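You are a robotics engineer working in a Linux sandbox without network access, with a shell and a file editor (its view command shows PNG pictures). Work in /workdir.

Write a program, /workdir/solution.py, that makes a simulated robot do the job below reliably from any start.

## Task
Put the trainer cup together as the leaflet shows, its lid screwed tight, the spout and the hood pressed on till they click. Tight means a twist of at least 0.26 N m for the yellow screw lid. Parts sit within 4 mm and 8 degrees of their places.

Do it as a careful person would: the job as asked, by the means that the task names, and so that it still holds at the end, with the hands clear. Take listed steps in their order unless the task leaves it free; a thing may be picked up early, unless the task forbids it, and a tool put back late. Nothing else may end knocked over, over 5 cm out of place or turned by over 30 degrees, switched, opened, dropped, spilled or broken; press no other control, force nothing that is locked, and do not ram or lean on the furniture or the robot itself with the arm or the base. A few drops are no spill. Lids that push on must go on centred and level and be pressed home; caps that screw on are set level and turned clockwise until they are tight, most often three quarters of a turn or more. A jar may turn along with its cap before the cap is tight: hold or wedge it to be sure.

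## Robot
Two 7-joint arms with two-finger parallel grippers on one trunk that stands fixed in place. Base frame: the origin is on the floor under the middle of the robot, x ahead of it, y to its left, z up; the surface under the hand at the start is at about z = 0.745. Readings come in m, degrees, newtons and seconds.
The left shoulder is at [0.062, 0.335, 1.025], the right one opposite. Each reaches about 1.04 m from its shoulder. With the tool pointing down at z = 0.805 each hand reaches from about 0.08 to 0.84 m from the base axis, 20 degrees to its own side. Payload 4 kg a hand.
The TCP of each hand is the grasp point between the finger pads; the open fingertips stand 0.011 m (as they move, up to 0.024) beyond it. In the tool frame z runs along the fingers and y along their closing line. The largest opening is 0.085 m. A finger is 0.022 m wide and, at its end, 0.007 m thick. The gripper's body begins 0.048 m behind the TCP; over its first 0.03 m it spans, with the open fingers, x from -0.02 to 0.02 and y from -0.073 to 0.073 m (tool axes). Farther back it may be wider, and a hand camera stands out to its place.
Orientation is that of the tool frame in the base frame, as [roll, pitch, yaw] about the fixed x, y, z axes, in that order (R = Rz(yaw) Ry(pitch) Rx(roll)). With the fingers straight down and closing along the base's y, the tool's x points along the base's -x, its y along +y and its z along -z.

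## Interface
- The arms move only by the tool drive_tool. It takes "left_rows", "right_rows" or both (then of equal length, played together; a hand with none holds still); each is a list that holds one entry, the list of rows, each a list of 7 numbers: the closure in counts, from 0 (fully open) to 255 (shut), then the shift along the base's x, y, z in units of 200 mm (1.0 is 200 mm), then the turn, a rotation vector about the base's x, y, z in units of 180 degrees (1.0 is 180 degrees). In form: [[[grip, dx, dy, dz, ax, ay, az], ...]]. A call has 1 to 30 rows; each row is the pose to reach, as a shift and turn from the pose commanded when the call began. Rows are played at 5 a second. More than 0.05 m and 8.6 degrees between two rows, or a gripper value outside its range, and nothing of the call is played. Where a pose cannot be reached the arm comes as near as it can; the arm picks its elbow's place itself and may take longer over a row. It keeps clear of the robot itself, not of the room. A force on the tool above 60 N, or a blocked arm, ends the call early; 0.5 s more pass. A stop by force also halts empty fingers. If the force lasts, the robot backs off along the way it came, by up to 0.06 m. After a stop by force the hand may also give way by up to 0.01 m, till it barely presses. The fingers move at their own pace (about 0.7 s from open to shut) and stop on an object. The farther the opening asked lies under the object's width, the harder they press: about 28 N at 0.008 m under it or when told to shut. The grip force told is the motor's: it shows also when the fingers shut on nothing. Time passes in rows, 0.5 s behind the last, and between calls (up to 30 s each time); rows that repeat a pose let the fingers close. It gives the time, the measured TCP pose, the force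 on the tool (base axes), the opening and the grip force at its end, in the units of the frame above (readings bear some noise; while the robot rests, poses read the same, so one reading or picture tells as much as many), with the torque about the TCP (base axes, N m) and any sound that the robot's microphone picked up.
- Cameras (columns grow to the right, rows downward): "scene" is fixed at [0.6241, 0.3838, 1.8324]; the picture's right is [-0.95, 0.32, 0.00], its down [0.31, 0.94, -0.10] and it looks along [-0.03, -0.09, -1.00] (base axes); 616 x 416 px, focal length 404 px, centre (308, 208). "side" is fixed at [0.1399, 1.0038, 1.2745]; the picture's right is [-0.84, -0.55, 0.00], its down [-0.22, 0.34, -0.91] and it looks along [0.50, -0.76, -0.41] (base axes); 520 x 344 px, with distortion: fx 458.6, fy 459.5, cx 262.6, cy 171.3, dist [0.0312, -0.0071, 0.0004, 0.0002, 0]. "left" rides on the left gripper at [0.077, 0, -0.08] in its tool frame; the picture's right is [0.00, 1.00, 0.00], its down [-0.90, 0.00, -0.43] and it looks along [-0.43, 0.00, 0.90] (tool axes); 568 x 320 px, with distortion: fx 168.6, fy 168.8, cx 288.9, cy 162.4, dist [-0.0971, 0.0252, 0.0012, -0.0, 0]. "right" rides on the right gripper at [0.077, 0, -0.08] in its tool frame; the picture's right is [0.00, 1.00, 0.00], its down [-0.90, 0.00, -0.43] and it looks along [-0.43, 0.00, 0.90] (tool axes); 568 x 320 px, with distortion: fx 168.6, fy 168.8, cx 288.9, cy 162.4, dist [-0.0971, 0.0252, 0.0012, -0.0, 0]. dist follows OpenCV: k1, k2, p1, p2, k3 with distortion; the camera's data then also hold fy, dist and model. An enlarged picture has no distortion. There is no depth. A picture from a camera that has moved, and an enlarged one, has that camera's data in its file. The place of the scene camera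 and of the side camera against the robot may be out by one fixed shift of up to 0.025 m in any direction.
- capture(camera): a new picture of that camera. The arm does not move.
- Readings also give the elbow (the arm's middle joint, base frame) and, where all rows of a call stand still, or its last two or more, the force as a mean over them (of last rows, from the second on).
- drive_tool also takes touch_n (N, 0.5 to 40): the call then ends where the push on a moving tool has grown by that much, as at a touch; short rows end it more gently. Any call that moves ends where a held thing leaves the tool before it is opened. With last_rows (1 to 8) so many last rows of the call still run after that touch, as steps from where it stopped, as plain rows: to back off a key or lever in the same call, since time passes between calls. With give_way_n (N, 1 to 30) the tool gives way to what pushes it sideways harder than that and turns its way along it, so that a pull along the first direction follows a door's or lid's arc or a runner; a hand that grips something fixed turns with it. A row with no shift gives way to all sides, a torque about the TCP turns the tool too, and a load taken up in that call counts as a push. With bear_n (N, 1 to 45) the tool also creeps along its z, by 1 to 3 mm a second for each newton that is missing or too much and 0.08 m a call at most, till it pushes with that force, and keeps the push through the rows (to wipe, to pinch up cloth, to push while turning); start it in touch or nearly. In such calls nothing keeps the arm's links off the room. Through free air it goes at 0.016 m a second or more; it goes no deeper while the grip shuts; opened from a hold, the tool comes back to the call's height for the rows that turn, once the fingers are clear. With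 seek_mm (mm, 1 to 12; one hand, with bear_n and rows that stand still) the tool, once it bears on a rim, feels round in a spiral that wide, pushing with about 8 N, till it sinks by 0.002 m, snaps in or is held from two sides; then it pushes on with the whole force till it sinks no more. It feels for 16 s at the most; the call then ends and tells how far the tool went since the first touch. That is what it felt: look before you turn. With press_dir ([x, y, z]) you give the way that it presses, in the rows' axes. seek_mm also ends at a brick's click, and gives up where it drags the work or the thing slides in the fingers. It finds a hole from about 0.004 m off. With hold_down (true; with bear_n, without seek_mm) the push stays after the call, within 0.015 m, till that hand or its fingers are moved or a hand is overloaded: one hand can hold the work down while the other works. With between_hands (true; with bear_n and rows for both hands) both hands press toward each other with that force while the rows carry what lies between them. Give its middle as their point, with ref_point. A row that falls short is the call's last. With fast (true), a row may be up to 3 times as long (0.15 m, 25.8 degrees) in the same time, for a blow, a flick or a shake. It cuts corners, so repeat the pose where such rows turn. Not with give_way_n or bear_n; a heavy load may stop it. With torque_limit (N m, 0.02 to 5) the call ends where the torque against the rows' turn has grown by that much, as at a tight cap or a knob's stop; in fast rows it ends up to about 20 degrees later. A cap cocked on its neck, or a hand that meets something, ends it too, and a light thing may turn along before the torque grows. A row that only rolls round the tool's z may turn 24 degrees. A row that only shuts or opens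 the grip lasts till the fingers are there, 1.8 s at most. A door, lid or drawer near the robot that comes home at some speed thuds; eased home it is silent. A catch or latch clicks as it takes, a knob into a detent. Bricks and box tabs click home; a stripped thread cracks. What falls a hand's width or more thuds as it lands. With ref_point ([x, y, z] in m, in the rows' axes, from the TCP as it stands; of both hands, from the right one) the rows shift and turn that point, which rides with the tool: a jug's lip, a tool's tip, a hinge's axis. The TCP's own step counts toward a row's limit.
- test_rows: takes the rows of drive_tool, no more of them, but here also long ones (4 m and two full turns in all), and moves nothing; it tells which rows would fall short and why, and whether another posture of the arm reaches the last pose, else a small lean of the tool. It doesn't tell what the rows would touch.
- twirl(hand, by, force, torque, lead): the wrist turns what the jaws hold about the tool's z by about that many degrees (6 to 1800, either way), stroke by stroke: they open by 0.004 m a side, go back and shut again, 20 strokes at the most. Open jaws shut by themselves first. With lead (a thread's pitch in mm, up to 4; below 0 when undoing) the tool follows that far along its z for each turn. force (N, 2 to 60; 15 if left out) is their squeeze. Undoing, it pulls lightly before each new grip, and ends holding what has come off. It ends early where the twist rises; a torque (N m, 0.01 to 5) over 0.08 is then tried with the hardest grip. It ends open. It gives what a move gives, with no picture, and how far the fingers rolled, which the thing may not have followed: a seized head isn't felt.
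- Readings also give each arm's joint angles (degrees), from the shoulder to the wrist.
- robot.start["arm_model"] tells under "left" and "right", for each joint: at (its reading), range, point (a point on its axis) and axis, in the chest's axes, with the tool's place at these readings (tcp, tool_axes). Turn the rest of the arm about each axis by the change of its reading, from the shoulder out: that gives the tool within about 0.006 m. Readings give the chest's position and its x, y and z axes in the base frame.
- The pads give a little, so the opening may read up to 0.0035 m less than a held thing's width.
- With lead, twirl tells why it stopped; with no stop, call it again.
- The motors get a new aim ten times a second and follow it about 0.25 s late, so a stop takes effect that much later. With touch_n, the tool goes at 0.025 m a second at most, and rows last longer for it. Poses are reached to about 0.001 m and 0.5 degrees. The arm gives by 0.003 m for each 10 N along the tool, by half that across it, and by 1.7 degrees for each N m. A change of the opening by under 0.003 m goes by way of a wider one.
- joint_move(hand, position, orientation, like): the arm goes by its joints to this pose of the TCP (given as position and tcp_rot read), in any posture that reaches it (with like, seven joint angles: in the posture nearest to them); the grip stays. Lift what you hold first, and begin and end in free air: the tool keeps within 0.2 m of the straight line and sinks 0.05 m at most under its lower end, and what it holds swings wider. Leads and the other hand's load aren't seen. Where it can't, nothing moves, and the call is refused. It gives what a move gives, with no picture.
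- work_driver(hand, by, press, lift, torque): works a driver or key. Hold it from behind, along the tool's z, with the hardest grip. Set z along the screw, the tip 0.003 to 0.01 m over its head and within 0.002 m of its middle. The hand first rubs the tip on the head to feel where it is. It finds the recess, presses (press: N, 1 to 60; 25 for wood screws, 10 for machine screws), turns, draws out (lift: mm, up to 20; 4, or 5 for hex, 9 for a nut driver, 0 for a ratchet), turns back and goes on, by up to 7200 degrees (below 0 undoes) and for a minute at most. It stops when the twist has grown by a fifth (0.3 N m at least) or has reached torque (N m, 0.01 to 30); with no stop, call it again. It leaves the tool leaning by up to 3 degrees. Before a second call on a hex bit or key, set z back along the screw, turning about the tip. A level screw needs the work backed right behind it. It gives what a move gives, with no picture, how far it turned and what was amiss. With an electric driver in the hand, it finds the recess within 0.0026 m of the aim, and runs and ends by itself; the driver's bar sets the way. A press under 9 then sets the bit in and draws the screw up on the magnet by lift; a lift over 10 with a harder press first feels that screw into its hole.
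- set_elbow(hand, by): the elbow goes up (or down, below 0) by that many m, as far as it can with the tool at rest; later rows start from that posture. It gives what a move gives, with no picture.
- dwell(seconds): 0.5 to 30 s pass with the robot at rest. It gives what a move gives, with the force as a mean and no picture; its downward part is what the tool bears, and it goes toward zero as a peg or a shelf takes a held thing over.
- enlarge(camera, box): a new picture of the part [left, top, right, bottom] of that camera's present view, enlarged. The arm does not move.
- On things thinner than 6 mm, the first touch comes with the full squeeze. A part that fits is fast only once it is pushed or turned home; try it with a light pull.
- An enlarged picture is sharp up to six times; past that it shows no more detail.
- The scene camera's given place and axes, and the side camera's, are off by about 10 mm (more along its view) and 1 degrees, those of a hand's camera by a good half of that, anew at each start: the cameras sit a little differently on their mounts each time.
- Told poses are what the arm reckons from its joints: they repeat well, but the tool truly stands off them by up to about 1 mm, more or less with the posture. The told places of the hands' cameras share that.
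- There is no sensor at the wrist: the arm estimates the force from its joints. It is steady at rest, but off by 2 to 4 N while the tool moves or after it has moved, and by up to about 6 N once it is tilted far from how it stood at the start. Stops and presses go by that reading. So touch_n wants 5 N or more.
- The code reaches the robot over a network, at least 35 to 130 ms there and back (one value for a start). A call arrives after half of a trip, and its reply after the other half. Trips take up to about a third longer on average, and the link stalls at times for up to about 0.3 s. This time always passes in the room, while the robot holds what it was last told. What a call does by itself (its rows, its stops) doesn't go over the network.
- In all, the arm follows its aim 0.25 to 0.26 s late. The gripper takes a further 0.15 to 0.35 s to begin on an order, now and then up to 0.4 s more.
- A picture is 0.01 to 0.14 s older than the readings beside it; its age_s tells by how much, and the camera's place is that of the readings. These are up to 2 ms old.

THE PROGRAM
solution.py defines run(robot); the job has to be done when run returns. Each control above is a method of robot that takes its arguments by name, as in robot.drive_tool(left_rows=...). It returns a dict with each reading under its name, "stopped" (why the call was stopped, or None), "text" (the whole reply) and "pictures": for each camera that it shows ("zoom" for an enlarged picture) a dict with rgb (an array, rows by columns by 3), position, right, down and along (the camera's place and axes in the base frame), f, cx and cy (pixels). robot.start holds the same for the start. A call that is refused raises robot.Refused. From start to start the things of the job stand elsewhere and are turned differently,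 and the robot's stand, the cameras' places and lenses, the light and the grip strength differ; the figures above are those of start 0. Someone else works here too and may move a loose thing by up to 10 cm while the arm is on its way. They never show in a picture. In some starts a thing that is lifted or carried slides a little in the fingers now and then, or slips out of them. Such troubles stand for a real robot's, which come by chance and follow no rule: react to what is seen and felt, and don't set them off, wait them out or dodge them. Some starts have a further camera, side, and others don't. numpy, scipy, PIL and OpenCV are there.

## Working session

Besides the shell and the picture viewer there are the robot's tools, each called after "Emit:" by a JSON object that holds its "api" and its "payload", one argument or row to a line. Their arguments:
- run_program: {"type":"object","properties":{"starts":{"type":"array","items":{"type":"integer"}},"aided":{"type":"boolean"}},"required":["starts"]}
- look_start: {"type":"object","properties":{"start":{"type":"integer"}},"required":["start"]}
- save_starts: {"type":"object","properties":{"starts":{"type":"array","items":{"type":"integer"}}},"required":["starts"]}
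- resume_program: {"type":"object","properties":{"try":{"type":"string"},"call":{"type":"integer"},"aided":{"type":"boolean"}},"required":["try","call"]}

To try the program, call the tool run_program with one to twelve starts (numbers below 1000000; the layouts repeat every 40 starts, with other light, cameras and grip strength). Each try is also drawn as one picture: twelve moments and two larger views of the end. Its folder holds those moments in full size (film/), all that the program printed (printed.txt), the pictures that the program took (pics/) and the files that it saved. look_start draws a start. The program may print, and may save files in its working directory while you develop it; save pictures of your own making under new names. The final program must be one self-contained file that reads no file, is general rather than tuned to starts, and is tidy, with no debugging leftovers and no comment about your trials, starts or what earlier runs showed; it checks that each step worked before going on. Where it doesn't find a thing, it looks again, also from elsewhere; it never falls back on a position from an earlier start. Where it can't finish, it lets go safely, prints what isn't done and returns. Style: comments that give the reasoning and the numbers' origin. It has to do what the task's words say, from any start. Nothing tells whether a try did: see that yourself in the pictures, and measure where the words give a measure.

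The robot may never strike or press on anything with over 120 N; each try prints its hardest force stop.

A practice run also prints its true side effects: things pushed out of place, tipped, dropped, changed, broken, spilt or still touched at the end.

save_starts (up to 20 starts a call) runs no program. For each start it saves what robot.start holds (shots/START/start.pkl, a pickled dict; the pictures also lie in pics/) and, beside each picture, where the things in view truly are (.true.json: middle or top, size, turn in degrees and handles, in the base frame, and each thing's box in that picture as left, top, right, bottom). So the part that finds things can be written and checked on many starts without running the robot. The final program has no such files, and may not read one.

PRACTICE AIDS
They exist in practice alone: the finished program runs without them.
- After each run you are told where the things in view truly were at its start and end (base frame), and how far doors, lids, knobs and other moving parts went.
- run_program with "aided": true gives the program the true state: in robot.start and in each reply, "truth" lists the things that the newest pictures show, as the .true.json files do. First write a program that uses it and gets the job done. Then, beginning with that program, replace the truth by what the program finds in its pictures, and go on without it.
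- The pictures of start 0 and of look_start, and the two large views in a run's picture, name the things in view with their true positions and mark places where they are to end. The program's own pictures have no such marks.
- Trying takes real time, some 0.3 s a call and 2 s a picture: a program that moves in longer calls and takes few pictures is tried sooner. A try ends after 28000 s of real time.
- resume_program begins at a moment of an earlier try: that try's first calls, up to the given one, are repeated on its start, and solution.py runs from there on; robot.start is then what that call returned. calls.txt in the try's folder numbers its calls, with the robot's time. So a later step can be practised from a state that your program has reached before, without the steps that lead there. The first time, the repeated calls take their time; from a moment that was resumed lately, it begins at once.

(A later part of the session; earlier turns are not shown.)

```bash
cd /workdir && cat dev/p1_vision.py
```

```text
"""Puts the trainer cup together as its leaflet shows.

The left hand stands the cup on a free patch of the table and brings it the handle ring, the
basket, the straw, the seal, the lid, the spout and the hood. The right hand's camera watches
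from the side, and the right hand holds the cup while the lid is screwed on. All places come
from laying the parts' known outlines on the hand cameras' pictures.
"""
import cv2
import numpy as np
from scipy.spatial.transform import Rotation

MM = 0.001
TABLE = 0.745                       # height of the table top, from the robot's description
TRAY, RIM = 4 * MM, 12 * MM         # a tray's floor and rim, above the table
UP = np.array([0.0, 0.0, 1.0])


class Trouble(Exception):
    """A step that did not work."""


# ---------------------------------------------------------------- poses (4 x 4 matrices)

def pose(position=(0, 0, 0), axes=np.eye(3)):
    T = np.eye(4)
    T[:3, :3], T[:3, 3] = axes, position
    return T


def turn(vector):
    """Rotation matrix of a rotation vector in degrees."""
    return cv2.Rodrigues(np.radians(np.asarray(vector, float)))[0]


def turn_vector(axes):
    return Rotation.from_matrix(axes).as_rotvec(degrees=True)


def moved(T, shift=(0, 0, 0), vector=(0, 0, 0), about=None):
    """T turned about a point (its origin, if none is given) and shifted, in the outer axes."""
    R, about = turn(vector), T[:3, 3] if about is None else about
    return pose(about + R @ (T[:3, 3] - about) + shift, R @ T[:3, :3])


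def carry(T, points):
    return np.asarray(points) @ T[:3, :3].T + T[:3, 3]


def inverse(T):
    return pose(-T[:3, :3].T @ T[:3, 3], T[:3, :3].T)


def distance(a, b):
    """Between two places, as seen from above."""
    return float(np.hypot(a[0] - b[0], a[1] - b[1]))


def heading(vector):
    return np.degrees(np.arctan2(vector[1], vector[0]))


def wrap(angle, period=360):
    return (angle + period / 2) % period - period / 2


def lean(T):
    """Degrees between a thing's axis and the vertical."""
    return np.degrees(np.arccos(np.clip(T[2, 2], -1, 1)))


def righting(T):
    """The rotation vector that stands a thing's axis upright by the shortest way."""
    axis = np.cross(T[:3, 2], UP)
    return axis / max(np.linalg.norm(axis), 1e-9) * lean(T)


def tool_axes(bearing, tilt=0.0):
    """Fingers down with the camera toward `bearing`, then swung out that way by `tilt`."""
    return turn([0, 0, bearing]) @ turn([0, -tilt, 0]) @ np.diag([1.0, -1.0, -1.0])


class Body:
    """Anything with a pose, in the base frame or in that of the body that carries it."""

    def __init__(self):
        self.pose, self.carrier, self.pivot = np.eye(4), None, np.zeros(3)

    def place(self):
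        return self.pose if self.carrier is None else self.carrier.place() @ self.pose

    def position(self):
        return self.place()[:3, 3]

    def put(self, T, carrier=None):
        self.pose, self.carrier = T if carrier is None else inverse(carrier.place()) @ T, carrier


# ---------------------------------------------------------------- the parts

def circles(*profile):
    """Points on coaxial circles, each given as (radius, height) in mm."""
    a = np.linspace(0, 2 * np.pi, 60, endpoint=False)
    return np.vstack([np.c_[r * np.cos(a), r * np.sin(a), np.full_like(a, z)] for r, z in profile]) * MM


def handles(*outline):
    """One stretch of both handles: an (x, z) outline in mm, 16 mm wide."""
    return [np.array([(side * x, y, z) for x, z in outline for y in (-8, 8)]) * MM for side in (1, -1)]


class Part(Body):
    """A part as convex pieces about its z axis, with its foot at z = 0.

    colour  a polygon round its colour (see View.chroma), or None if it has none
    grip    its width where it is held, and how high above its foot the fingertips end (mm)
    seat    the height of its foot above the table once it is in its place (mm)
    bore    the two ends of a hole, as far as one can see into it
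    """

    def __init__(self, name, colour, pieces, grip, seat, bore=()):
        super().__init__()
        self.name, self.pieces, self.bore, self.seat = name, pieces, list(bore), seat * MM
        self.width, self.tips = np.array(grip) * MM
        self.points = np.vstack(pieces)
        self.height = self.points[:, 2].max()
        self.radius = np.hypot(*self.points[:, :2].T).max()
        self.pivot = UP * (self.tips + 4 * MM)
        self.known = False
        self.colour = None
        if colour:
            self.colour = cv2.fillPoly(np.zeros((800, 800), np.uint8), [np.int32(np.add(colour, 4) * 100)], 1)

    def middle(self):
        return carry(self.place(), UP * self.height / 2)


# The shapes are measured on enlarged side pictures of the parts. The seats follow from them: the
# ring lies on the cup's shoulder, the basket's flange on its neck, the straw's collar on the
# basket's floor, the seal on the flange, the lid on the seal, the spout and the hood on the lid.
CUP = Part("cup", [(-.16, -.06), (-2.5, -.25), (-2.5, -1.5), (-.16, -1.5)],
           [circles((28.2, 0), (29, 1), (29, 84), (28, 85)), circles((24, 85), (24, 108))], (48.5, 91), 0)
RING = Part("handle ring", [(.32, .13), (.38, .4), (.45, .75), (.47, 3), (1.3, 3), (1.3, .3)],
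            [circles((30, 48.5), (30, 55.5)), *handles((29, 48.5), (29, 56), (50, 56), (60, 46), (47, 48.5)),
             *handles((52, 43), (60, 46), (60, 9), (52, 11)), *handles((60, 9), (52, 0), (45, 0), (45, 7), (52, 11))],
            (60, 46), 36.3, [circles((25.3, 48.5)), circles((25.3, 55.5))])
BASKET = Part("fruit basket", [(-.06, .25), (-1.8, .6), (-1.8, 3), (-.06, 3)],
              [circles((17.5, 0), (19, 1.5), (19, 54.3)), circles((24, 54.3), (24, 62.3), (23.3, 63))], (48, 54), 53.7)
STRAW = Part("straw", None, [circles((4.2, 0), (5.6, 2), (5.6, 122), (3.6, 129)), circles((12, 51), (12, 55))],
             (11.2, 113), 7.5, [circles((3.6, 129))] * 2)
SEAL = Part("seal ring", [(.2, .03), (.24, -.17), (1.3, -.65), (1.3, .1), (.5, .1)],
            [circles((15.3, 0), (16.3, 1), (16.3, 5.8)), circles((24, 5.8), (24, 12))], (48, 5), 111,
            [circles((13, 0)), circles((13, 12))])
LID = Part("screw lid", [(-.02, .5), (.15, .5), (.24, .95), (.29, 1.35), (.38, 1.6), (.38, 3.5), (-.02, 3.5)],
           [circles((29.3, 0), (29.3, 31.3), (28.6, 32)), circles((23.7, 32), (23.7, 38)), circles((10.4, 38), (10.4, 44))],
           (58.6, 15), 95)
SPOUT = Part("spout", [(-.3, -.04), (-3, -.15), (-3, .4), (-.3, .15)],
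             [circles((14.2, 0), (14.2, 14), (5.6, 19)), circles((5.6, 19), (5.3, 36))], (11, 20.5), 127)
HOOD = Part("hood", [(.0, -.15), (.2, -.15), (1.1, -.6), (1.1, -1.5), (.0, -1.5)],
            [circles((27, 0), (27, 31), (24.5, 39), (17, 44.5), (1, 46))], (54, 15), 127)
PARTS = [CUP, RING, BASKET, STRAW, SEAL, LID, SPOUT, HOOD]      # in the leaflet's order
SHEEN = 8 * MM                      # how wide the pale margin of a glossy part can be
WOOD = np.array([0.18, 0.27])       # the table's colour, where white is (0, 0)


# ---------------------------------------------------------------- pictures

def sample(image, uv):
    uv = np.asarray(uv, np.float32)
    return cv2.remap(image, uv[..., 0], uv[..., 1], cv2.INTER_LINEAR, borderMode=cv2.BORDER_REPLICATE)


def grown(mask, pixels):
    disc = cv2.getStructuringElement(cv2.MORPH_ELLIPSE, (2 * pixels + 1,) * 2)
    return cv2.dilate(np.uint8(mask), disc) > 0


def hull(uv):
    """Indices of the convex hull's corners, its sides and their outward normals."""
    corners = cv2.convexHull(uv.astype(np.float32), returnPoints=False)[:, 0]
    sides = np.roll(uv[corners], -1, 0) - uv[corners]
    normals = sides[:, ::-1] * (1, -1) / np.maximum(np.hypot(*sides.T), 1e-9)[:, None]
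    return corners, sides, normals


def outside_by(uv, region):
    """Pixels by which points lie outside the convex hull of `region`; below 0 inside it."""
    corners, _, normals = hull(region)
    return (uv @ normals.T - (region[corners] * normals).sum(1)).max(1)


def level_grid(low, high, step, height):
    """Points of a level plane, x along the rows and y down the columns."""
    x, y = np.meshgrid(np.arange(low[0], high[0], step), np.arange(low[1], high[1], step))
    return np.dstack([x, y, np.full_like(x, height)])


def camera_pose(picture):
    axes = np.column_stack([picture[key] for key in ("right", "down", "along")])
    return pose(picture["position"], Rotation.from_matrix(axes).as_matrix())


class Camera(Body):
    """A hand camera's errors: its true pose in the frame of the told one, and its colour cast."""

    def __init__(self):
        super().__init__()
        self.cast = np.zeros(2)

    def balance(self, views):
        """Takes the cast from the table, which is most of what is warm in colour."""
        colours = np.vstack([view.chroma()[::3, ::3].reshape(-1, 2) for view in views])
        self.cast = self.cast + np.median(colours[(colours > 0.08).all(1)], 0) - WOOD
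        for view in views:
            view.masks.clear()


class View:
    """One enlarged, and so undistorted, picture. `fingers` are blocks that may hide things."""

    def __init__(self, picture, camera, fingers):
        self.camera, self.fingers, self.told = camera, fingers, camera_pose(picture)
        self.f, self.centre = picture["f"], np.array([picture["cx"], picture["cy"]]) - 0.5
        self.rgb = cv2.GaussianBlur(picture["rgb"].astype(np.float32), (0, 0), 0.9)
        self.size = np.array(self.rgb.shape[1::-1])
        self.masks = {}

    def local(self, points):
        return carry(inverse(self.told @ self.camera.pose), points)

    def project(self, points):
        local = self.local(points)
        return local[..., :2] / np.maximum(local[..., 2:], 0.01) * self.f + self.centre

    def point_at(self, uv, height):
        """Where a pixel's ray meets the level plane at that height."""
        place = self.told @ self.camera.pose
        ray = place[:3, :3] @ np.append((np.asarray(uv) - self.centre) / self.f, 1)
        return place[:3, 3] + ray * (height - place[2, 3]) / min(ray[2], -1e-3)

    def shows(self, uv, border=0):
        return ((uv >= border) & (uv <= self.size - 1 - border)).all(-1)

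    def at(self, image, points):
        """An image's values at a grid of points in the room; 0 beyond the picture."""
        uv = self.project(points)
        return sample(np.float32(image), uv) * self.shows(uv)

    def chroma(self):
        """log(R/G) and log(G/B): a colour that shade and exposure hardly change."""
        light = np.log(self.rgb + 8)
        return (light[..., :2] - light[..., 1:] - self.camera.cast).astype(np.float32)

    def mask(self, part):
        """1 where the picture has the part's colour."""
        if part not in self.masks:
            a, b = np.moveaxis(np.clip((self.chroma() + 4) * 100, 0, 799).astype(int), -1, 0)
            self.masks[part] = np.float32(part.colour[b, a] & (self.rgb.max(-1) > 28))
        return self.masks[part]

    def wood(self):
        a, b = np.moveaxis(cv2.blur(self.chroma(), (3, 3)) - WOOD, -1, 0)
        return (a > -0.08) & (a < 0.2) & (b > -0.14) & (b < 0.35)

    def silhouette(self, part, T):
        def filled(points):
            uv = np.int32(np.clip(self.project(carry(T, points)), -2e4, 2e4) * 8)
            return cv2.fillConvexPoly(np.zeros(self.size[::-1], np.uint8), cv2.convexHull(uv), 1, shift=3) > 0
        first, *others = [filled(piece) for piece in part.pieces]
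        solid = np.any([first, *others], 0)
        if part.bore:
            solid &= ~(filled(part.bore[0]) & filled(part.bore[1]))
        return solid | np.any(others, 0) if part is RING else solid

    def outline(self, part):
        """Points of the part's visible outline (in its own frame), their pixels and outward normals."""
        T = part.place()
        flat = [self.project(carry(T, piece)) for piece in part.pieces + part.bore]
        solid, bore = flat[:len(part.pieces)], flat[len(part.pieces):]
        found = []
        for i, (piece, uv) in enumerate(zip(part.pieces + part.bore, flat)):
            corners, sides, normals = hull(uv)
            ends = np.cumsum(np.hypot(*sides.T))
            along = np.linspace(0, ends[-1], int(np.clip(ends[-1] / 4, 12, 150)), endpoint=False)
            k = np.searchsorted(ends, along, "right")
            share = (1 - (ends[k] - along) / np.hypot(*sides[k].T))[:, None]
            points = piece[corners[k]] * (1 - share) + piece[np.roll(corners, -1)[k]] * share
            pixels, normals = self.project(carry(T, points)), normals[k]
            keep = self.shows(pixels, 3)
            if i < len(solid):
                covers = solid[:i] + solid[i + 1:]
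            else:
                normals, covers = -normals, solid[1:] if part is RING else []
                keep &= outside_by(pixels, bore[len(flat) - 1 - i]) < 0.1
            for region in covers:
                keep &= outside_by(pixels + normals, region) > 0.3
            found.append((points[keep], pixels[keep], normals[keep]))
        points, pixels, normals = (np.vstack(column) for column in zip(*found))
        depth, keep = self.local(carry(T, points))[:, 2], np.ones(len(points), bool)
        others = [carry(p.place(), piece) for p in PARTS if p.known and p is not part for piece in p.pieces]
        for block in self.fingers + others:
            nearest = self.local(block)[:, 2].min()
            if nearest > 0.01 and len(points):
                keep &= (depth < nearest) | (outside_by(pixels, self.project(block)) > 3)
        return points[keep], pixels[keep], normals[keep]

    def pixel(self, part):
        """The size of a pixel at the part's distance."""
        return max(self.local(part.middle())[2], 0.03) / self.f

    def edges(self, part, pixels, normals, reach):
        """How far along each normal the part's true edge lies, and whether there is one.

        The colour picks the right edge; the steepest change of light then places it, which
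        blur and the colour limits do not bias. Glossy plastic pales toward its outline, so the
        colour may end a little before the edge.
        """
        if not len(pixels):
            return np.zeros(0), np.zeros(0, bool)
        fade = int(SHEEN / self.pixel(part)) + 1
        steps = np.arange(-reach - 3 - fade, reach + 4)
        at = pixels[:, None] + normals[:, None] * steps[:, None]
        light = sample(self.rgb, at[:, fade:])
        slope = np.linalg.norm(light[:, 2:] - light[:, :-2], axis=-1)
        score = slope[:, 2:-2] / (1 + (steps[fade + 3:-3] / reach) ** 2)
        score = score * (slope[:, 2:-2] >= np.maximum(slope[:, 1:-3], slope[:, 3:-1]))
        if part.colour is not None:
            own = sample(self.mask(part), at)
            lately = np.maximum.accumulate(own + steps / fade, 1) - steps / fade
            score = score * np.clip(np.maximum(own[:, fade:-6], lately[:, fade + 1:-5]) - own[:, fade + 6:], 0, 1)
        best = score.argmax(1)
        rows = np.arange(len(best))
        before, peak, after = (slope[rows, best + k] for k in (1, 2, 3))
        fraction = 0.5 * (after - before) / np.maximum(2 * peak - before - after, 1e-3)
        return best - reach + np.clip(fraction, -1, 1), score[rows, best] > 3


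def spread(shift=0.0, turns=0.0):
    """How far a pose may be off: along (mm) and about (degrees) its carrier's three axes."""
    return np.r_[np.broadcast_to(shift, 3) * MM, np.broadcast_to(turns, 3)]


def fit(sightings, unknown, reaches=(8, 4, 2, 1)):
    """Moves the bodies in `unknown` (body: spread) till the outlines lie on the pictures' edges.

    A sighting is a view and a part. Edges are sought within each of `reaches` (mm) in turn.
    Returns, for each sighting, the share of its outline that fits.
    """
    starts = {body: body.pose for body in unknown}
    scales = np.concatenate(list(unknown.values()))
    free = np.flatnonzero(scales)

    def apply(x):
        change = np.zeros(len(scales))
        change[free] = x * scales[free]
        for (body, start), step in zip(starts.items(), change.reshape(-1, 6)):
            body.pose = moved(start, step[:3], step[3:], carry(start, body.pivot))

    def misses(x):
        apply(x)
        return [((view.project(carry(part.place(), points)) * normals).sum(1) - goal) / sigma
                for (view, part), (points, normals, goal, sigma) in zip(sightings, matches)]

    x = np.zeros(len(free))
    for reach in reaches:
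        matches, counts, worth, scale = [], [], [], []
        for view, part in sightings:
            pixel = view.pixel(part)
            points, pixels, normals = view.outline(part)
            offset, seen = view.edges(part, pixels, normals, int(max(3, reach * MM / pixel)))
            sigma = np.hypot(0.5, 0.15 * MM / pixel)    # an edge is good to half a pixel, a shape to 0.15 mm
            matches.append((points[seen], normals[seen], ((pixels * normals).sum(1) + offset)[seen], sigma))
            counts.append(len(points))
            worth += [30 / max(len(points), 30)] * seen.sum()   # neighbours err alike: 30 count at most
            scale += [max(1.5, 0.25 * reach * MM / pixel / sigma)] * seen.sum()
        miss = np.concatenate(misses(x))
        J = np.column_stack([np.concatenate(misses(x + step)) - miss for step in np.eye(len(x)) * 1e-3]) / 1e-3
        step = np.zeros(len(x))
        for loosen in (4, 3, 2, 1.5, 1, 1):             # stray edges lose their say bit by bit
            weight = np.array(worth) / (1 + ((miss + J @ step) / (np.array(scale) * loosen)) ** 2) ** 2
            step = -np.linalg.solve(J.T @ (J * weight[:, None]) + np.eye(len(x)), J.T @ (weight * miss) + x)
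        x = x + step
        apply(x)
    return [np.sum(np.abs(miss) < 2.5) / max(count, 15) for miss, count in zip(misses(x), counts)]
```

```bash
cd /workdir && cat dev/p2_find.py dev/p3_arm.py
```

```text
# ---------------------------------------------------------------- finding loose parts

def table_spread(part):
    """A loose part stands on the table or a tray; the seal and the ring may lean on a rim."""
    tilt = {SEAL: 8, RING: 2}.get(part, 0.2)
    return spread((15, 15, 0 if part is STRAW else 3), (tilt, tilt, 15 if part is RING else 0))


def candidates(view, part):
    """Poses that would explain a patch of the part's colour, each with its overlap (0 to 1)."""
    mask = view.mask(part) > 0
    gap = 2 + int(view.f * 0.05) * (part is RING)       # the ring's thin band may not show
    count, labels = cv2.connectedComponents(np.uint8(grown(mask, gap)))
    labels *= mask
    found = []
    for label in np.flatnonzero(np.bincount(labels.ravel(), minlength=count)[1:] > 25) + 1:
        patch = labels == label
        centre = np.argwhere(patch).mean(0)[::-1]
        spot = view.point_at(centre, TABLE + part.height / 2)
        best = (0, None)
        for yaw in range(0, 180, 12) if part is RING else [0]:
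            T = pose([*spot[:2], TABLE + TRAY / 2], turn([0, 0, yaw]))
            for _ in range(2):
                shape = view.silhouette(part, T)
                if not 0.3 < patch.sum() / max(shape.sum(), 1) < 2:
                    break
                T = moved(T, spot - view.point_at(np.argwhere(shape).mean(0)[::-1], spot[2]))
            else:
                shape = view.silhouette(part, T)
                best = max(best, ((shape & patch).sum() / (shape | patch).sum(), T), key=lambda c: c[0])
                continue
            break
        if best[0] > 0.35:
            found.append(best)
    return found


def straw_candidates(views):
    """The straw has no colour, but all views see its bore at one place: a dark dot in a light ring."""
    grid = level_grid((0.25, -0.3), (0.95, 0.9), 1.5 * MM, TABLE + TRAY + STRAW.height)
    dots, seen = [], []
    for view in views:
        light = np.log(view.rgb.min(-1) + 8)
        ring = np.min([view.at(light, grid + step) for step in circles((4.8, 0))[::8]], 0)
        dots.append(cv2.dilate(np.clip(ring - view.at(light, grid), 0, 0.5), np.ones((5, 5))))
        seen.append(view.shows(view.project(grid), 8))
    score = (np.sqrt(dots) * seen).sum(0) / np.maximum(np.sum(seen, 0), min(2, len(views)))
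    score, found = cv2.blur(score, (5, 5)), []
    for _ in range(5):
        row, column = np.unravel_index(score.argmax(), score.shape)
        found.append(pose([*grid[row, column, :2], TABLE + TRAY]))
        cv2.circle(score, (int(column), int(row)), 8, 0, -1)
    return found


def in_sight(views, part):
    return [(view, part) for view in views if view.shows(view.project(part.middle()), 5)]


def locate(part, views, near=None):
    """Finds a loose part in the views, within 15 cm of `near` if that is given.

    The leaflet's drawings have the parts' colours too, but neither their outlines nor, taken
    to stand on the table, the same place in different views.
    """
    if part is STRAW:
        guesses = straw_candidates(views)
    else:
        guesses = [T for view in views for _, T in sorted(candidates(view, part), key=lambda c: -c[0])[:3]]
    best = (0, part.pose, part.carrier)
    for T in guesses:
        part.put(T)
        sightings = in_sight(views, part)
        if sightings and (near is None or distance(T[:3, 3], near) < 0.15):
            shares = fit(sightings, {part: table_spread(part)}, (4, 2, 1) if part is STRAW else (8, 4, 2))
            if max(shares) > 0.5 and np.mean(shares) > best[0]:
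                best = (np.mean(shares), part.pose, None)
    _, part.pose, part.carrier = best
    part.known |= best[0] > 0
    return best[0] > 0


# ---------------------------------------------------------------- the arms

OPEN = 0.0853                       # the opening at 0 counts; it falls evenly to nothing at 255
WRIST = 0.31                        # from the TCP back to the wrist joint (arm model)
REACH = (0.26, 0.715)               # shoulder to wrist, with 2 cm to spare on both elbow limits


def fingertip(opening):
    """How far the fingertips stand beyond the TCP: they swing on links 57 mm long."""
    return 0.011 + np.sqrt(0.0567 ** 2 - (opening / 2 - 0.005) ** 2) - 0.0425


def block(spans, step):
    """Points that fill a box, given by its x, y and z spans in mm."""
    axes = [np.linspace(a, b, int(np.ceil(abs(b - a) / step)) + 1) for a, b in spans]
    return np.stack(np.meshgrid(*axes), -1).reshape(-1, 3) * MM


def finger_blocks(opening, step=99):
    """Pad, stiffener and link of each finger, in the tool frame."""
    w, e = opening / 2 / MM, fingertip(opening) / MM
    return [block((x, np.multiply(y, side), z), step) for side in (1, -1) for x, y, z in (
        ((-11, 11), (w, w + 7), (e - 38, e)), ((-8, 8), (w + 7, w + 13), (e - 45, e - 7)),
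        ((-18, 18), (w, w + 31), (e - 62, e - 40)))]


# The gripper's body, the wrist, the camera and its housing, each a few mm larger than it is.
HAND = np.vstack([block(spans, 25) for spans in (
    ((-23, 23), (-78, 78), (-97, -47)), ((-60, 45), (-48, 48), (-180, -84)),
    ((45, 103), (-17, 17), (-120, -84)), ((45, 84), (-49, 49), (-175, -140)))])


def hand_points(opening):
    return np.vstack([HAND, *finger_blocks(opening, 8)])


def column(points):
    """An upright cylinder round the points: x, y, radius, top. Obstacles are kept as these."""
    centre = (points.min(0) + points.max(0)) / 2
    return [*centre[:2], np.hypot(*(points - centre)[:, :2].T).max(), points[:, 2].max()]


def gaps(points, columns):
    """For each point and column: how far the point is beside it, and how far above it."""
    x, y, radius, top = np.reshape(columns, (-1, 4)).T
    return np.hypot(points[:, :1] - x, points[:, 1:2] - y) - radius, points[:, 2:] - top


def bearing_of(T):
    """The bearing of tool_axes, read from the closing line, which stays about level."""
    return wrap(heading(T[:3, 1]) + 90)


class Arm(Body):
    """One arm. `pose` is where its TCP was measured, `goal` where it was last sent."""

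    def __init__(self, robot, hand):
        super().__init__()
        self.robot, self.hand, self.camera = robot, hand, Camera()
        self.readings, self.sounds, self.closure, self.other = {}, [], 0, None
        self.note(robot.start)
        self.lens = robot.start["pictures"][hand]
        self.mount = inverse(self.pose) @ camera_pose(self.lens)
        self.shoulder = np.add(robot.start["chest position"], robot.start["arm_model"][hand]["point"][1])
        self.goal, self.bearing = self.pose, 0      # `bearing` counts on beyond half a turn

    def reading(self, name):
        return self.readings[f"{self.hand}_{name}"]

    def note(self, reply):
        if f"{self.hand}_position" in reply:
            self.readings = reply
            self.pose = pose(self.reading("position"),
                             Rotation.from_euler("xyz", self.reading("tcp_rot"), degrees=True).as_matrix())

    def call(self, control, **arguments):
        reply = getattr(self.robot, control)(**arguments)
        self.note(reply)
        self.other.note(reply)
        self.sounds += [line for line in reply["text"].splitlines() if line.startswith("heard")]
        return reply

    def aim(self, T):
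        self.goal = T
        self.bearing += wrap(bearing_of(T) - self.bearing)

    def play(self, poses, **options):
        """Plays one row for each pose. Returns why it stopped early, or None."""
        while poses:
            rows = []
            for T in poses[:30]:
                vector = turn_vector(T[:3, :3] @ self.goal[:3, :3].T)
                if np.linalg.norm(vector) > 155:        # a rotation vector flips over at 180
                    break
                rows.append([self.closure, *map(float, np.r_[(T - self.goal)[:3, 3] / 0.2, vector / 180])])
            reply = self.call("drive_tool", **{f"{self.hand}_rows": [rows]}, **options)
            if reply["stopped"]:
                self.aim(self.pose)
                return reply["stopped"]
            self.aim(poses[len(rows) - 1])
            poses = poses[len(rows):]
            if "bear_n" in options:                     # the aim has crept on: 0.3 mm for each N
                sunk = self.pose[2, 3] - 0.3 * MM * options["bear_n"] - self.goal[2, 3]
                self.goal, poses = moved(self.goal, UP * sunk), [moved(T, UP * sunk) for T in poses]
        return None

    def drive(self, *targets, step=45 * MM, rest=0, **options):
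        """Straight lines through the targets, then `rest` rows to settle."""
        poses = []
        for target in targets:
            start = poses[-1] if poses else self.goal
            shift, vector = (target - start)[:3, 3], turn_vector(target[:3, :3] @ start[:3, :3].T)
            count = int(np.ceil(max(np.linalg.norm(shift) / step, np.linalg.norm(vector) / 8.4, 0.1)))
            poses += [moved(start, shift * k / count, vector * k / count) for k in range(1, count + 1)]
        return self.play(poses + poses[-1:] * rest, **options)

    def move(self, *targets, **options):
        """A drive that nothing should stop."""
        stopped = self.drive(*targets, **options)
        if stopped:
            raise Trouble(f"the {self.hand} hand was {stopped}")
        if np.linalg.norm((self.pose - self.goal)[:3, 3]) > 0.012:
            self.aim(self.pose)
            raise Trouble(f"the {self.hand} arm fell short")

    def swing(self, T, joints):
        """Goes by the joints, into the posture nearest to the one given."""
        angles = Rotation.from_matrix(T[:3, :3]).as_euler("xyz", degrees=True)
        reply = self.call("joint_move", hand=self.hand, position=T[:3, 3].tolist(), orientation=angles.tolist(), like=joints)
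        self.bearing = bearing_of(T)
        self.aim(self.pose)
        if reply["stopped"]:
            raise Trouble(f"the {self.hand} arm was {reply['stopped']}")

    def roll(self, angle, pace=20, rest=0, **options):
        """Turns the upright hand about its own axis, by `pace` degrees a row."""
        count = int(np.ceil(abs(angle) / pace + 1e-6))
        poses = [moved(self.goal, vector=-self.goal[:3, 2] * angle * k / count) for k in range(1, count + 1)]
        return self.play(poses + poses[-1:] * rest, **options)

    def set_fingers(self, opening, wait=True):
        self.closure = int(np.clip(round(255 * (1 - opening / OPEN)), 0, 255))
        if wait:
            self.play([self.goal] * 2)

    def holds(self, part):
        return abs(self.reading("opening") - part.width) < 3.5 * MM     # the pads give that much

    def shortfall(self, T):
        """The level shift that would bring a pose within the arm's reach."""
        arm = carry(T, -WRIST * UP) - self.shoulder
        level = np.hypot(*arm[:2])
        near, far = np.sqrt(np.maximum(np.square(REACH) - arm[2] ** 2, 0))
        return np.append(arm[:2] / level, 0) * (np.clip(level, near, far) - level)

    def reaches(self, *poses):
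        return not any(self.shortfall(T).any() for T in poses)

    def travel(self, target, columns, floor, rest=2):
        """Goes to the target with the hand and its load 2 cm above the floor and the columns."""
        points = np.vstack([hand_points(max(self.reading("opening"), OPEN * (1 - self.closure / 255)))]
                           + [carry(p.pose, p.points[::3]) for p in PARTS if p.carrier is self])
        middle = -10 if self.hand == "left" else 50     # of the bearings that the last joint allows
        swing = middle + wrap(bearing_of(target) - middle) - self.bearing
        shift = (target - self.goal)[:3, 3]
        tip = turn_vector(turn([0, 0, -swing]) @ target[:3, :3] @ self.goal[:3, :3].T)
        count = int(np.ceil(max(distance(shift, (0, 0)) / 0.04, np.hypot(swing, np.linalg.norm(tip)) / 8, 1)))
        way, heights = [], []
        for t in np.linspace(0, 1, count + 1):
            T = moved(moved(self.goal, shift * t, tip * t), vector=UP * swing * t)
            way.append(moved(T, self.shortfall(T)))
            beside, above = gaps(carry(way[-1], points), columns)
            lowest = min(carry(T, points)[:, 2].min() - floor, above[beside < 0.03].min(initial=1))
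            heights.append(T[2, 3] + 0.02 - lowest)
        heights[0], heights[-1] = max(heights[0], self.goal[2, 3]), max(heights[-1], target[2, 3])
        # Rise and sink only once, and beyond the first lift no steeper than 45 degrees.
        heights = np.minimum(np.maximum.accumulate(heights), np.maximum.accumulate(heights[::-1])[::-1])
        run = np.linspace(0, distance(shift, (0, 0)), count + 1)
        heights = (heights - np.abs(run - run[:, None])).max(1)
        way = [moved(T, UP * (height - T[2, 3])) for T, height in zip(way, heights)]
        self.move(*[moved(T, self.shortfall(T)) for T in way + [target]], rest=rest)

    def look(self, centre=None, radius=None):
        """A view of a ball, or of all that the camera sees. The arm must be at rest and free."""
        size = np.array(self.lens["rgb"].shape[1::-1])
        box = np.r_[0, 0, size]
        if centre is not None:
            local = carry(inverse(self.pose @ self.mount @ self.camera.pose), centre)
            local = local + np.vstack([np.eye(3)[:2], -np.eye(3)[:2]]) * radius
            flat = np.clip(local[:, :2] / np.maximum(local[:, 2:], 0.01), -1.6, 1.6)
            square = (flat ** 2).sum(1, keepdims=True)
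            k1, k2 = self.lens["dist"][:2]
            uv = flat * (1 + k1 * square + k2 * square ** 2) * self.lens["f"] + (self.lens["cx"], self.lens["cy"])
            half = size * np.clip((np.ptp(uv, axis=0) / size).max(), 1 / 6, 1) / 2
            middle = np.clip((uv.min(0) + uv.max(0)) / 2, half, size - half)
            box = np.r_[middle - half, middle + half]
        picture = self.call("enlarge", camera=self.hand, box=[int(v) for v in box])["pictures"]["zoom"]
        self.pose = camera_pose(picture) @ inverse(self.mount)      # steadier than the TCP's reading
        fingers = [carry(arm.pose, points) for arm in (self, self.other)
                   for points in finger_blocks(arm.reading("opening"))]
        return View(picture, self.camera, fingers)
```

```bash
cd /workdir && cat dev/p4_job.py
```

```text
# ---------------------------------------------------------------- the job

# Places and bearings of the left camera that take in the table from 0.39 m above it. The last
# one looks across the front strip, and its other bearing shows up the camera's mounting error.
SURVEY = [((0.64, 0.55), 30), ((0.64, 0.32), 0), ((0.64, 0.10), -30), ((0.46, 0.06), -90)]
# The right hand waits beyond the table's things, or stands by, nearly level, with its elbow out.
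PARKED = pose((0.32, -0.35, 1.0), tool_axes(30)), [0, 5, 0, 120, 0, 60, 30]
STANDBY = pose((0.36, 0.03, 1.0), tool_axes(90, 80)), [-25, 85, -55, 130, 50, -25, 55]
# From this posture the left arm reaches the whole table with its joints far from their ends.
READY = pose((0.48, 0.40, 1.04), tool_axes(10)), [-10, 15, 0, 95, 0, 70, 0]
MATE = {RING: CUP, BASKET: CUP, STRAW: BASKET, SEAL: BASKET, LID: CUP, SPOUT: LID, HOOD: LID}
THREAD = 6 * MM                     # the lid rests this far above its seat before it is turned
PITCH = 4 * MM
TIGHT = 0.26                        # N m, from the task
PLAY = 14 * MM                      # how much wider than a part the fingers stand round it


def grip_pose(part, bearing, tilt=0):
    """The TCP's pose with the part's axis 8 mm inside the pads, their lowest edge at part.tips."""
    T = part.place()
    axes = turn(-righting(T)) @ tool_axes(bearing, tilt)
    height = part.tips + 8 * MM * np.cos(np.radians(tilt)) + 9 * MM * abs(np.sin(np.radians(tilt)))
    return pose(carry(T, UP * height) - axes[:, 2] * (fingertip(part.width) - 8 * MM), axes)


class Job:
    def __init__(self, robot):
        self.left, self.right = Arm(robot, "left"), Arm(robot, "right")
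        self.left.other, self.right.other = self.right, self.left
        self.fixtures = []          # columns that are not parts: the straw's peg
        self.watching = False       # whether the right hand is beside the cup
        self.origin = None          # where the part in the left hand was taken from
        self.views = []             # the last survey

    # ------------------------------------------------------------ getting about

    def columns(self, without=None):
        return self.fixtures + [column(carry(part.place(), piece)) for part in PARTS for piece in part.pieces
                                if part.known and part is not without and part.carrier is not self.left]

    def right_columns(self):
        """The right hand, from its fingers to its wrist, while it is low over the table."""
        sizes = [(0, 0.05, 0.03), (0.08, 0.08, 0.12), (0.16, 0.055, 0.09), (0.24, 0.05, 0.06), (0.32, 0.06, 0.08)]
        places = [carry(self.right.goal, -back * UP) for back, _, _ in sizes]
        return [[x, y, radius, z + above] for (x, y, z), (_, radius, above) in zip(places, sizes) if self.watching]

    def travel(self, target, rest=2):
        """Empty, the left hand keeps above any loose part; a load it carries low, in case it slips."""
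        loaded = any(part.carrier is self.left for part in PARTS)
        floor = TABLE + (RIM if loaded else 0.10)
        self.left.travel(target, self.columns() + self.right_columns(), floor, rest)

    def park_right(self):
        if self.watching:
            self.right.travel(STANDBY[0], self.columns(), TABLE, rest=0)
            self.watching = False
            self.right.swing(*PARKED)

    def hold_pose(self, back=0.0):
        """The right hand round the cup, its fingers midway up the gaps inside the handles."""
        across = 90 + (wrap(heading(RING.place()[:3, 0]), 180) if RING.carrier is CUP else 0)
        axes = tool_axes(across, 80)    # 10 degrees down keeps the wrist off the table
        return pose(CUP.position() + UP * 63 * MM - axes[:, 2] * (6 * MM + back), axes)

    def watch(self):
        """Brings the right camera to where it sees the whole cup from the side."""
        if not self.watching:
            self.right.swing(*STANDBY)
            self.watching = True
        target = self.hold_pose(back=0.10)
        if distance(target[:3, 3], self.right.position()) > 0.01:
            self.right.set_fingers(CUP.radius * 2 + 10 * MM, wait=False)
            self.right.travel(target, self.columns(), TABLE, rest=3)

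    # ------------------------------------------------------------ finding things

    def survey(self, places):
        views = []
        for (x, y), bearing in places:
            axes = tool_axes(bearing, 8)
            self.travel(pose((x, y, TABLE + 0.39) - axes @ self.left.mount[:3, 3], axes), rest=3)
            views += [self.left.look(), self.left.look(np.array([x - 0.03, y, TABLE]), 0.22)]
        return views

    def calibrate(self, sightings):
        """Parts on a table of known height, seen from several sides, tell how the camera sits."""
        parts = dict.fromkeys(part for _, part in sightings)
        for part in parts:
            part.pose[2, 3] = TABLE + (0 if part is CUP else TRAY / 2)
        unknown = {part: spread((15, 15, 0.3)) if part is CUP else table_spread(part) for part in parts}
        fit(sightings, {self.left.camera: spread(5, 0.5), **unknown})

    def explore(self):
        self.right.swing(*PARKED)
        self.left.swing(*READY)
        self.views = self.survey(SURVEY)
        self.left.camera.balance(self.views)
        found = [part for part in PARTS if part is not STRAW and locate(part, self.views)]
        self.sightings = [sighting for part in found for sighting in in_sight(self.views, part)]
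        if len(found) < 3:
            raise Trouble("the parts are not on the table")
        self.calibrate(self.sightings)
        for part in PARTS:
            if not part.known and not locate(part, self.views):
                self.search(part)
        self.fixtures.append([*STRAW.position()[:2], 4 * MM, TABLE + 0.04])

    def search(self, part):
        """Looks for a part from above its last place, and then over the whole table."""
        x, y = part.position()[:2]
        nearby = [((x + 0.12, y + 0.03), 15), ((x + 0.06, y - 0.08), -45)] if part.known else []
        wider = [((0.70, 0.70), 45), ((0.42, 0.50), 90), ((0.72, 0.32), 0), ((0.70, -0.08), -40), ((0.40, -0.05), -90)]
        part.put(part.place())
        for places in (nearby, SURVEY, wider):
            if places and locate(part, self.survey(places)):
                return
        raise Trouble(f"the {part.name} is nowhere to be seen")

    def measure(self, part, reaches=(8, 4, 2, 1)):
        """A close look at a part that stands free. False if it is not where it was."""
        before = part.pose
        view = self.left.look(part.middle(), np.hypot(part.radius, part.height / 2) + 8 * MM)
        limits = table_spread(part) if part.carrier is None else spread(3, 5)
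        if fit([(view, part)], {part: limits}, reaches)[0] > 0.5:
            return True
        part.pose = before
        return False

    def glance(self, around):
        """A wide look for things near a place that someone has moved. Returns the view."""
        view = self.left.look()
        for part in PARTS:
            if part.carrier is None and part not in self.done and distance(part.position(), around) < (0.01 if part is STRAW else 0.25):
                before = part.pose
                if locate(part, [view], near=before[:3, 3]) and distance(part.position(), before[:3, 3]) < 0.01 and part is not STRAW:
                    part.pose = before
        return view

    # ------------------------------------------------------------ picking up

    def rims(self, view, around):
        """Columns along the trays' rims near a place: where the wood ends at something pale."""
        grid = level_grid(around[:2] - 0.06, around[:2] + 0.06, 2 * MM, TABLE + RIM * 0.7)
        coloured = np.any([view.mask(part) for part in PARTS if part is not STRAW], 0)
        pale = ~view.wood() & ~grown(coloured, 3) & (view.rgb.min(-1) > 0.25 * np.median(view.rgb))
        pale = cv2.morphologyEx(np.uint8(view.at(pale, grid) > 0.5), cv2.MORPH_OPEN, np.ones((3, 3)))
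        wood = cv2.morphologyEx(np.uint8(view.at(view.wood(), grid) > 0.5), cv2.MORPH_OPEN, np.ones((3, 3)))
        return [[x, y, 1.5 * MM, TABLE + RIM] for x, y, _ in grid[(pale > 0) & grown(wood, 3)][::2]]

    def plan_grip(self, part, extra=(), blocked=()):
        """The grip with the most room round the hand; tilted only as far as the reach demands."""
        columns = self.columns(without=part) + list(extra)
        if part is RING:
            columns += [column(carry(part.place(), piece)) for piece in part.pieces[1:]]
        if part is STRAW:
            columns = columns[len(self.fixtures):]
        columns = [c for c in columns if distance(c, part.position()) < 0.25]
        points, outward = hand_points(part.width + PLAY), heading(part.position() - self.left.shoulder)
        best = (-np.inf, None)
        for tilt in (0, 10, 20, 30, 40, 50):
            for bearing in outward + np.arange(-120, 121, 10):
                grip = grip_pose(part, bearing, tilt)
                if self.left.reaches(grip, moved(grip, UP * 0.09)):
                    room = np.maximum(*gaps(carry(grip, points), columns)).min(initial=0.012)
                    failed = sum(abs(wrap(bearing - b, 180)) < 35 for b in blocked)
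                    score = room / MM - 0.2 * tilt - 0.02 * abs(bearing - outward) - 15 * failed
                    best = max(best, (score, grip), key=lambda choice: choice[0])
        if best[1] is None:
            raise Trouble(f"the {part.name} is out of reach")
        return best[1]

    def pick(self, part):
        left, blocked = self.left, []
        for _ in range(6):
            if any(distance(c, part.position()) < c[2] + 0.07 for c in self.right_columns()) and part.carrier is None:
                self.park_right()
            above = moved(self.plan_grip(part), UP * 0.09)
            left.set_fingers(part.width + PLAY, wait=False)
            self.travel(above)
            before = part.position()
            view = self.glance(before)
            left.aim(left.pose)
            if distance(part.position(), before) > 0.02:
                continue
            if not self.measure(part):
                self.search(part)
                continue
            rims = self.rims(view, part.position()) if part.tips < RIM else []
            grip = self.plan_grip(part, rims, blocked)
            if abs(wrap(bearing_of(grip) - bearing_of(above))) > 25:
                self.travel(moved(grip, UP * 0.09), rest=0)
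            left.move(moved(grip, UP * 0.07), moved(grip, UP * (part.height - part.tips + 8 * MM)), step=0.03)
            if left.drive(grip, step=5 * MM, rest=2, touch_n=6):
                blocked.append(bearing_of(grip))
            elif self.close_on(part):
                return
            left.move(moved(left.goal, UP * 0.06), step=0.025)
        raise Trouble(f"the {part.name} could not be picked up")

    def close_on(self, part):
        """A last look, since the part may have been moved; then the fingers shut and lift it."""
        left = self.left
        if not self.measure(part, (6, 3, 1.5, 1)):
            return False
        axis = carry(inverse(left.pose), carry(part.place(), part.pivot))
        wanted = carry(inverse(grip_pose(part, bearing_of(left.pose), self.tilt(part))), carry(part.place(), part.pivot))
        error = left.pose[:3, :3] @ (axis - wanted) * (1, 1, 0)
        if np.linalg.norm(error) > 7 * MM:
            return False
        if np.linalg.norm(error) > 1.2 * MM:
            left.drive(moved(left.goal, error), step=5 * MM, rest=1, touch_n=6)
        left.set_fingers(part.width - 10 * MM)      # 8 mm under the width is the full squeeze
        if not left.holds(part):
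            left.set_fingers(part.width + PLAY)
            return False
        self.origin = part.place()
        part.put(part.place(), left)
        part.pose = moved(part.pose, (0, -carry(part.pose, part.pivot)[1], 0))      # the pads centre it
        left.move(moved(left.goal, UP * (0.05 if part is STRAW else 0.02)), step=0.012)
        return True

    def tilt(self, part):
        """The angle between the left hand's fingers and the part's axis."""
        axis = self.left.pose[:3, :3].T @ part.place()[:3, 2]
        return np.degrees(np.arctan2(axis[0], -axis[2]))

    # ------------------------------------------------------------ putting down

    def upright(self, part, foot, bearing):
        """The left hand's pose, with that bearing, that stands the held part upright on `foot`."""
        T = moved(self.left.pose, vector=righting(part.place()))
        T = moved(T, vector=UP * (bearing - bearing_of(T)))
        return moved(T, foot - carry(T, part.pose[:3, 3]))

    def choose_bearing(self, part, foot):
        """The fingers should close about along y, which the camera at the side judges worst."""
        bearings = np.arange(-165, 150, 15)
        if part is RING:    # its handles go along x, square to the bear
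            level = moved(self.left.pose, vector=righting(part.place()))
            bearing = bearing_of(level) - heading(level[:3, :3] @ part.pose[:3, 0])
            bearings = wrap(bearing + np.array([0, 180]) + 10) - 10
        cost = [np.linalg.norm(self.left.shortfall(self.upright(part, foot, b))) / MM * 20
                + abs(wrap(b, 180)) + abs(b) / 6 for b in bearings]
        return bearings[np.argmin(cost)]

    def release(self, part, carrier=None):
        self.left.set_fingers(part.width + PLAY)
        part.put(part.place(), carrier)

    def stand(self, part, foot):
        """Stands the held part on the table."""
        left, bearing = self.left, self.choose_bearing(part, foot)
        self.travel(self.upright(part, foot + UP * 0.03, bearing))
        view = left.look(part.middle(), np.hypot(part.radius, part.height / 2) + 8 * MM)
        fit([(view, part)], {part: self.held_spread(part)})
        left.move(self.upright(part, foot + UP * 0.015, bearing))
        left.drive(self.upright(part, foot - UP * 0.01, bearing), step=4 * MM, touch_n=6)
        self.release(part)
        part.put(pose([*part.position()[:2], foot[2]]))

    def held_spread(self, part):
        """The pads fix a part along their closing line; across it, it may slide and swing."""
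        return spread((4, 0.4, 4), (1.5 if part in (SEAL, RING) else 0.6, 6, 6 if part is RING else 0))

    # ------------------------------------------------------------ the cup

    def choose_site(self):
        """Bare wood near the robot, with room for the right hand to come in from the right."""
        grid = level_grid((0.10, -0.05), (0.65, 0.50), 4 * MM, TABLE)
        wood = np.any([view.at(view.wood(), grid) > 0.5 for view in self.views], 0)
        wood = cv2.morphologyEx(np.uint8(wood), cv2.MORPH_CLOSE, np.ones((3, 3)))
        room = cv2.distanceTransform(np.pad(wood, 1), cv2.DIST_L2, 5)[1:-1, 1:-1] * 4 * MM
        for x, y, radius, _ in self.columns(without=CUP):
            room = np.minimum(room, np.hypot(grid[..., 0] - x, np.minimum(grid[..., 1] - y, 0)) - radius)
        x, y = grid[..., 0], grid[..., 1]
        score = np.minimum(room, 0.12) - 0.1 * np.abs(y - 0.21)
        score[(x < 0.275) | (x > 0.48) | (y < 0.15) | (y > 0.28)] = -1      # where both arms work well
        best = np.unravel_index(score.argmax(), score.shape)
        if room[best] < 0.045:
            raise Trouble("there is no free place for the cup")
        return grid[best]

    def over_cup(self, bearing, rest=2):
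        target = pose(CUP.position() + UP * (self.top() + 0.045), tool_axes(bearing))
        self.travel(target, rest)

    def top(self):
        return max((carry(part.place(), part.points)[:, 2].max() for part in PARTS if part is CUP or part.carrier is CUP)) - TABLE

    def bear_angle(self):
        """Degrees from the -y side of the cup to its bear label, or None if that is not in view."""
        view = self.right.look(CUP.middle(), 0.07)
        fit([(view, CUP)], {CUP: spread((2, 1, 0))})
        angle, height = np.meshgrid(np.radians(np.arange(-70, 71)), np.arange(15, 62) * MM)
        surface = np.dstack([CUP.radius * np.sin(angle), -CUP.radius * np.cos(angle), height]) + CUP.position()
        brown = view.at(view.chroma()[..., 0] > 0.05, surface) > 0.5
        return np.degrees(angle[brown].mean()) if brown.mean() > 0.015 else None

    def set_up_cup(self):
        left, right = self.left, self.right
        self.pick(CUP)
        self.stand(CUP, self.choose_site())
        self.done.append(CUP)
        sightings = [sighting for sighting in self.sightings if sighting[1] is not CUP]
        for bearing in (-100, 80):
            self.over_cup(bearing, rest=3)
            sightings.append((left.look(CUP.middle(), 0.07), CUP))
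        self.calibrate(sightings)
        self.watch()
        right.camera.balance([right.look()])
        if fit([(right.look(CUP.middle(), 0.075), CUP)], {right.camera: spread(5, 0.5)}, (12, 6, 3, 1.5, 1))[0] < 0.5:
            raise Trouble("the right camera does not see the cup")
        # The leaflet has the handles square to the bear, and the right hand needs them along x.
        for _ in range(7):
            angle = self.bear_angle()
            if angle is not None and abs(angle) < 2.5:
                return
            angle = 130 if angle is None else angle
            grip = grip_pose(CUP, angle / 2 - 10)
            if left.pose[2, 3] > grip[2, 3] + 0.01:
                self.over_cup(bearing_of(grip), rest=0)
                left.drive(grip, step=0.012, rest=1)
            else:
                left.roll(bearing_of(grip) - left.bearing)
            left.set_fingers(CUP.width - 10 * MM)
            left.roll(-angle, pace=15, rest=1)
            left.set_fingers(CUP.width + PLAY)
        raise Trouble("the cup's bear label was not found")

    # ------------------------------------------------------------ joining a part to the cup

    def compare(self, part, limits):
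        """Fits the part and the cup in both cameras at once, so that the cameras' errors cancel."""
        cameras = [self.left.camera, self.right.camera]
        mounts = [camera.pose for camera in cameras]
        stack = [p for p in PARTS if p is not part and p is not STRAW and (p is CUP or p.carrier is CUP)]
        foot = part.position()
        low, high = TABLE + 0.045, max(foot[2] + min(part.height, 0.06), TABLE + self.top()) + 0.01
        views = [self.right.look(np.append(foot[:2], (low + high) / 2), max((high - low) / 2, 0.045)),
                 self.left.look((part.middle() * 2 + CUP.middle()) / 3, max(part.radius + 0.025, 0.055))]
        unknown = {part: limits, CUP: spread((3, 3, 0)), **{camera: spread(0.4, 0.15) for camera in cameras}}
        shares = fit([(view, p) for p in [part] + stack for view in views], unknown)
        for camera, mount in zip(cameras, mounts):
            camera.pose = mount
        return max(shares[:2]) > 0.5

    def seat(self, part):
        """Where the part's foot comes to rest when it is put on."""
        return np.append(MATE[part].position()[:2], TABLE + part.seat + (THREAD if part is LID else 0))

    def offer(self, part, nudge):
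        """Lines the held part up above its seat and lowers it. True if it went all the way."""
        left = self.left
        lift = UP * (self.top() + 0.008 + TABLE - self.seat(part)[2] - (0.048 if part is RING else 0))
        bearing = self.choose_bearing(part, self.seat(part))
        self.travel(self.upright(part, self.seat(part) + lift, bearing), rest=3)
        self.watch()
        for _ in range(4):
            if not self.compare(part, self.held_spread(part)):
                raise Trouble(f"the {part.name} is not in the fingers as it should be")
            left.aim(left.pose)
            if part is RING:
                bearing -= wrap(heading(part.place()[:3, 0]), 180)
            off, tilt = distance(part.position(), self.seat(part)), lean(part.place())
            left.move(self.upright(part, self.seat(part) + lift + nudge, bearing), step=0.01, rest=2)
            if off < 2 * MM and tilt < 2:
                break
        home = self.upright(part, self.seat(part) + nudge, bearing)
        left.sounds.clear()
        left.drive(moved(home, -UP * 4 * MM), step=5 * MM, touch_n=6)
        return left.pose[2, 3] - home[2, 3] < {STRAW: 8, SPOUT: 4, HOOD: 4}.get(part, 2.5) * MM

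    def press(self, part):
        """Presses harder and harder, till the part clicks."""
        left = self.left
        for force in (12, 20, 28):
            if not left.sounds:
                left.drive(left.goal, rest=4, bear_n=force)
        left.drive(left.pose)
        return bool(left.sounds)

    def sits(self, part, height):
        """Whether the part, let go, is in its place: well within the task's 4 mm and 8 degrees."""
        self.over_cup(self.left.bearing)
        tilt = 0.5 if part is STRAW else 2.5     # only the straw's top shows, and its collar lies flat
        seen = self.compare(part, spread((2, 1.2, 3), (tilt, tilt, 6 if part is RING else 0)))
        askew = abs(wrap(heading(part.place()[:3, 0]), 180)) if part is RING else 0
        return (seen and distance(part.position(), MATE[part].position()) < 3 * MM
                and abs(part.position()[2] - TABLE - height) < 2.5 * MM and lean(part.place()) < 4 and askew < 5)

    def join(self, part):
        if part.carrier is not self.left:
            self.pick(part)
        for nudge in (0, 1.2, -1.2, 2.4, -2.4):     # along y, which the cameras judge worst
            if self.offer(part, np.array([0, nudge * MM, 0])) and (part not in (SPOUT, HOOD) or self.press(part)):
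                break
        else:
            raise Trouble(f"the {part.name} does not go on")
        self.release(part, CUP)
        if not self.sits(part, part.seat + (THREAD if part is LID else 0)):
            raise Trouble(f"the {part.name} does not sit right")

    # ------------------------------------------------------------ screwing the lid on

    def twist(self):
        """The torque between the hands. One reading is 0.1 to 0.2 N m off, so it takes several."""
        readings = []
        for _ in range(3):
            self.left.call("dwell", seconds=0.5)
            readings.append(self.left.reading("torque")[2] - self.right.reading("torque")[2])
        return np.mean(readings) / 2

    def screw(self):
        left, right = self.left, self.right
        self.over_cup(135, rest=0)
        right.move(self.hold_pose(back=0.04), step=0.02)
        if right.drive(self.hold_pose(), step=5 * MM, rest=1, touch_n=8):
            raise Trouble("the right hand cannot get round the cup")
        right.set_fingers(0)
        left.move(grip_pose(LID, 135), step=0.015, rest=1)
        turned, force = 0, 8
        while turned < 1000:
            if left.bearing < -120:
                left.roll(135 - left.bearing, rest=1)
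            level = left.pose[2, 3]
            left.set_fingers(0)
            start = left.bearing
            # The lid runs free for a turn and a half. The last of it goes slowly, because the
            # hand stops a quarter of a second late.
            pace, most = (18, 480 - turned) if turned < 470 else (6, 300)
            stopped = left.roll(-min(start + 165, most), pace, bear_n=6, torque_limit=0.28)
            turned += start - left.bearing
            if stopped:
                left.roll(-8, pace=2, bear_n=force, torque_limit=0.8)
                loaded = self.twist()
            left.set_fingers(LID.width + PLAY - 2 * MM)
            if stopped:
                twist = loaded - self.twist()
                print(f"lid: {turned:.0f} degrees, {twist:.2f} N m")
                if twist > TIGHT + 0.05:
                    break
                force = min(force + 4, 16)
            left.aim(left.pose)
            left.move(moved(left.goal, UP * (level - PITCH * (start - left.bearing) / 360 - left.goal[2, 3])))
        else:
            raise Trouble("the lid does not get tight")
        right.set_fingers(CUP.radius * 2 + 10 * MM)
        right.move(self.hold_pose(back=0.10), step=0.02, rest=2)
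        LID.pose[2, 3] = LID.seat
        left.aim(left.pose)
        left.move(moved(left.goal, UP * 0.06))
        self.over_cup(0 if left.bearing > -100 else -165, rest=0)
        if not self.sits(LID, LID.seat):
            raise Trouble("the lid is tight but not down on its seat")

    def assemble(self):
        self.done = []
        self.explore()
        self.set_up_cup()
        for part in PARTS[1:]:
            self.join(part)
            if part is LID:
                self.screw()
            self.done.append(part)


def run(robot):
    job = Job(robot)
    try:
        job.assemble()
        print("The trainer cup is together.")
    except (Trouble, robot.Refused) as trouble:
        print("Not done:", trouble)
```

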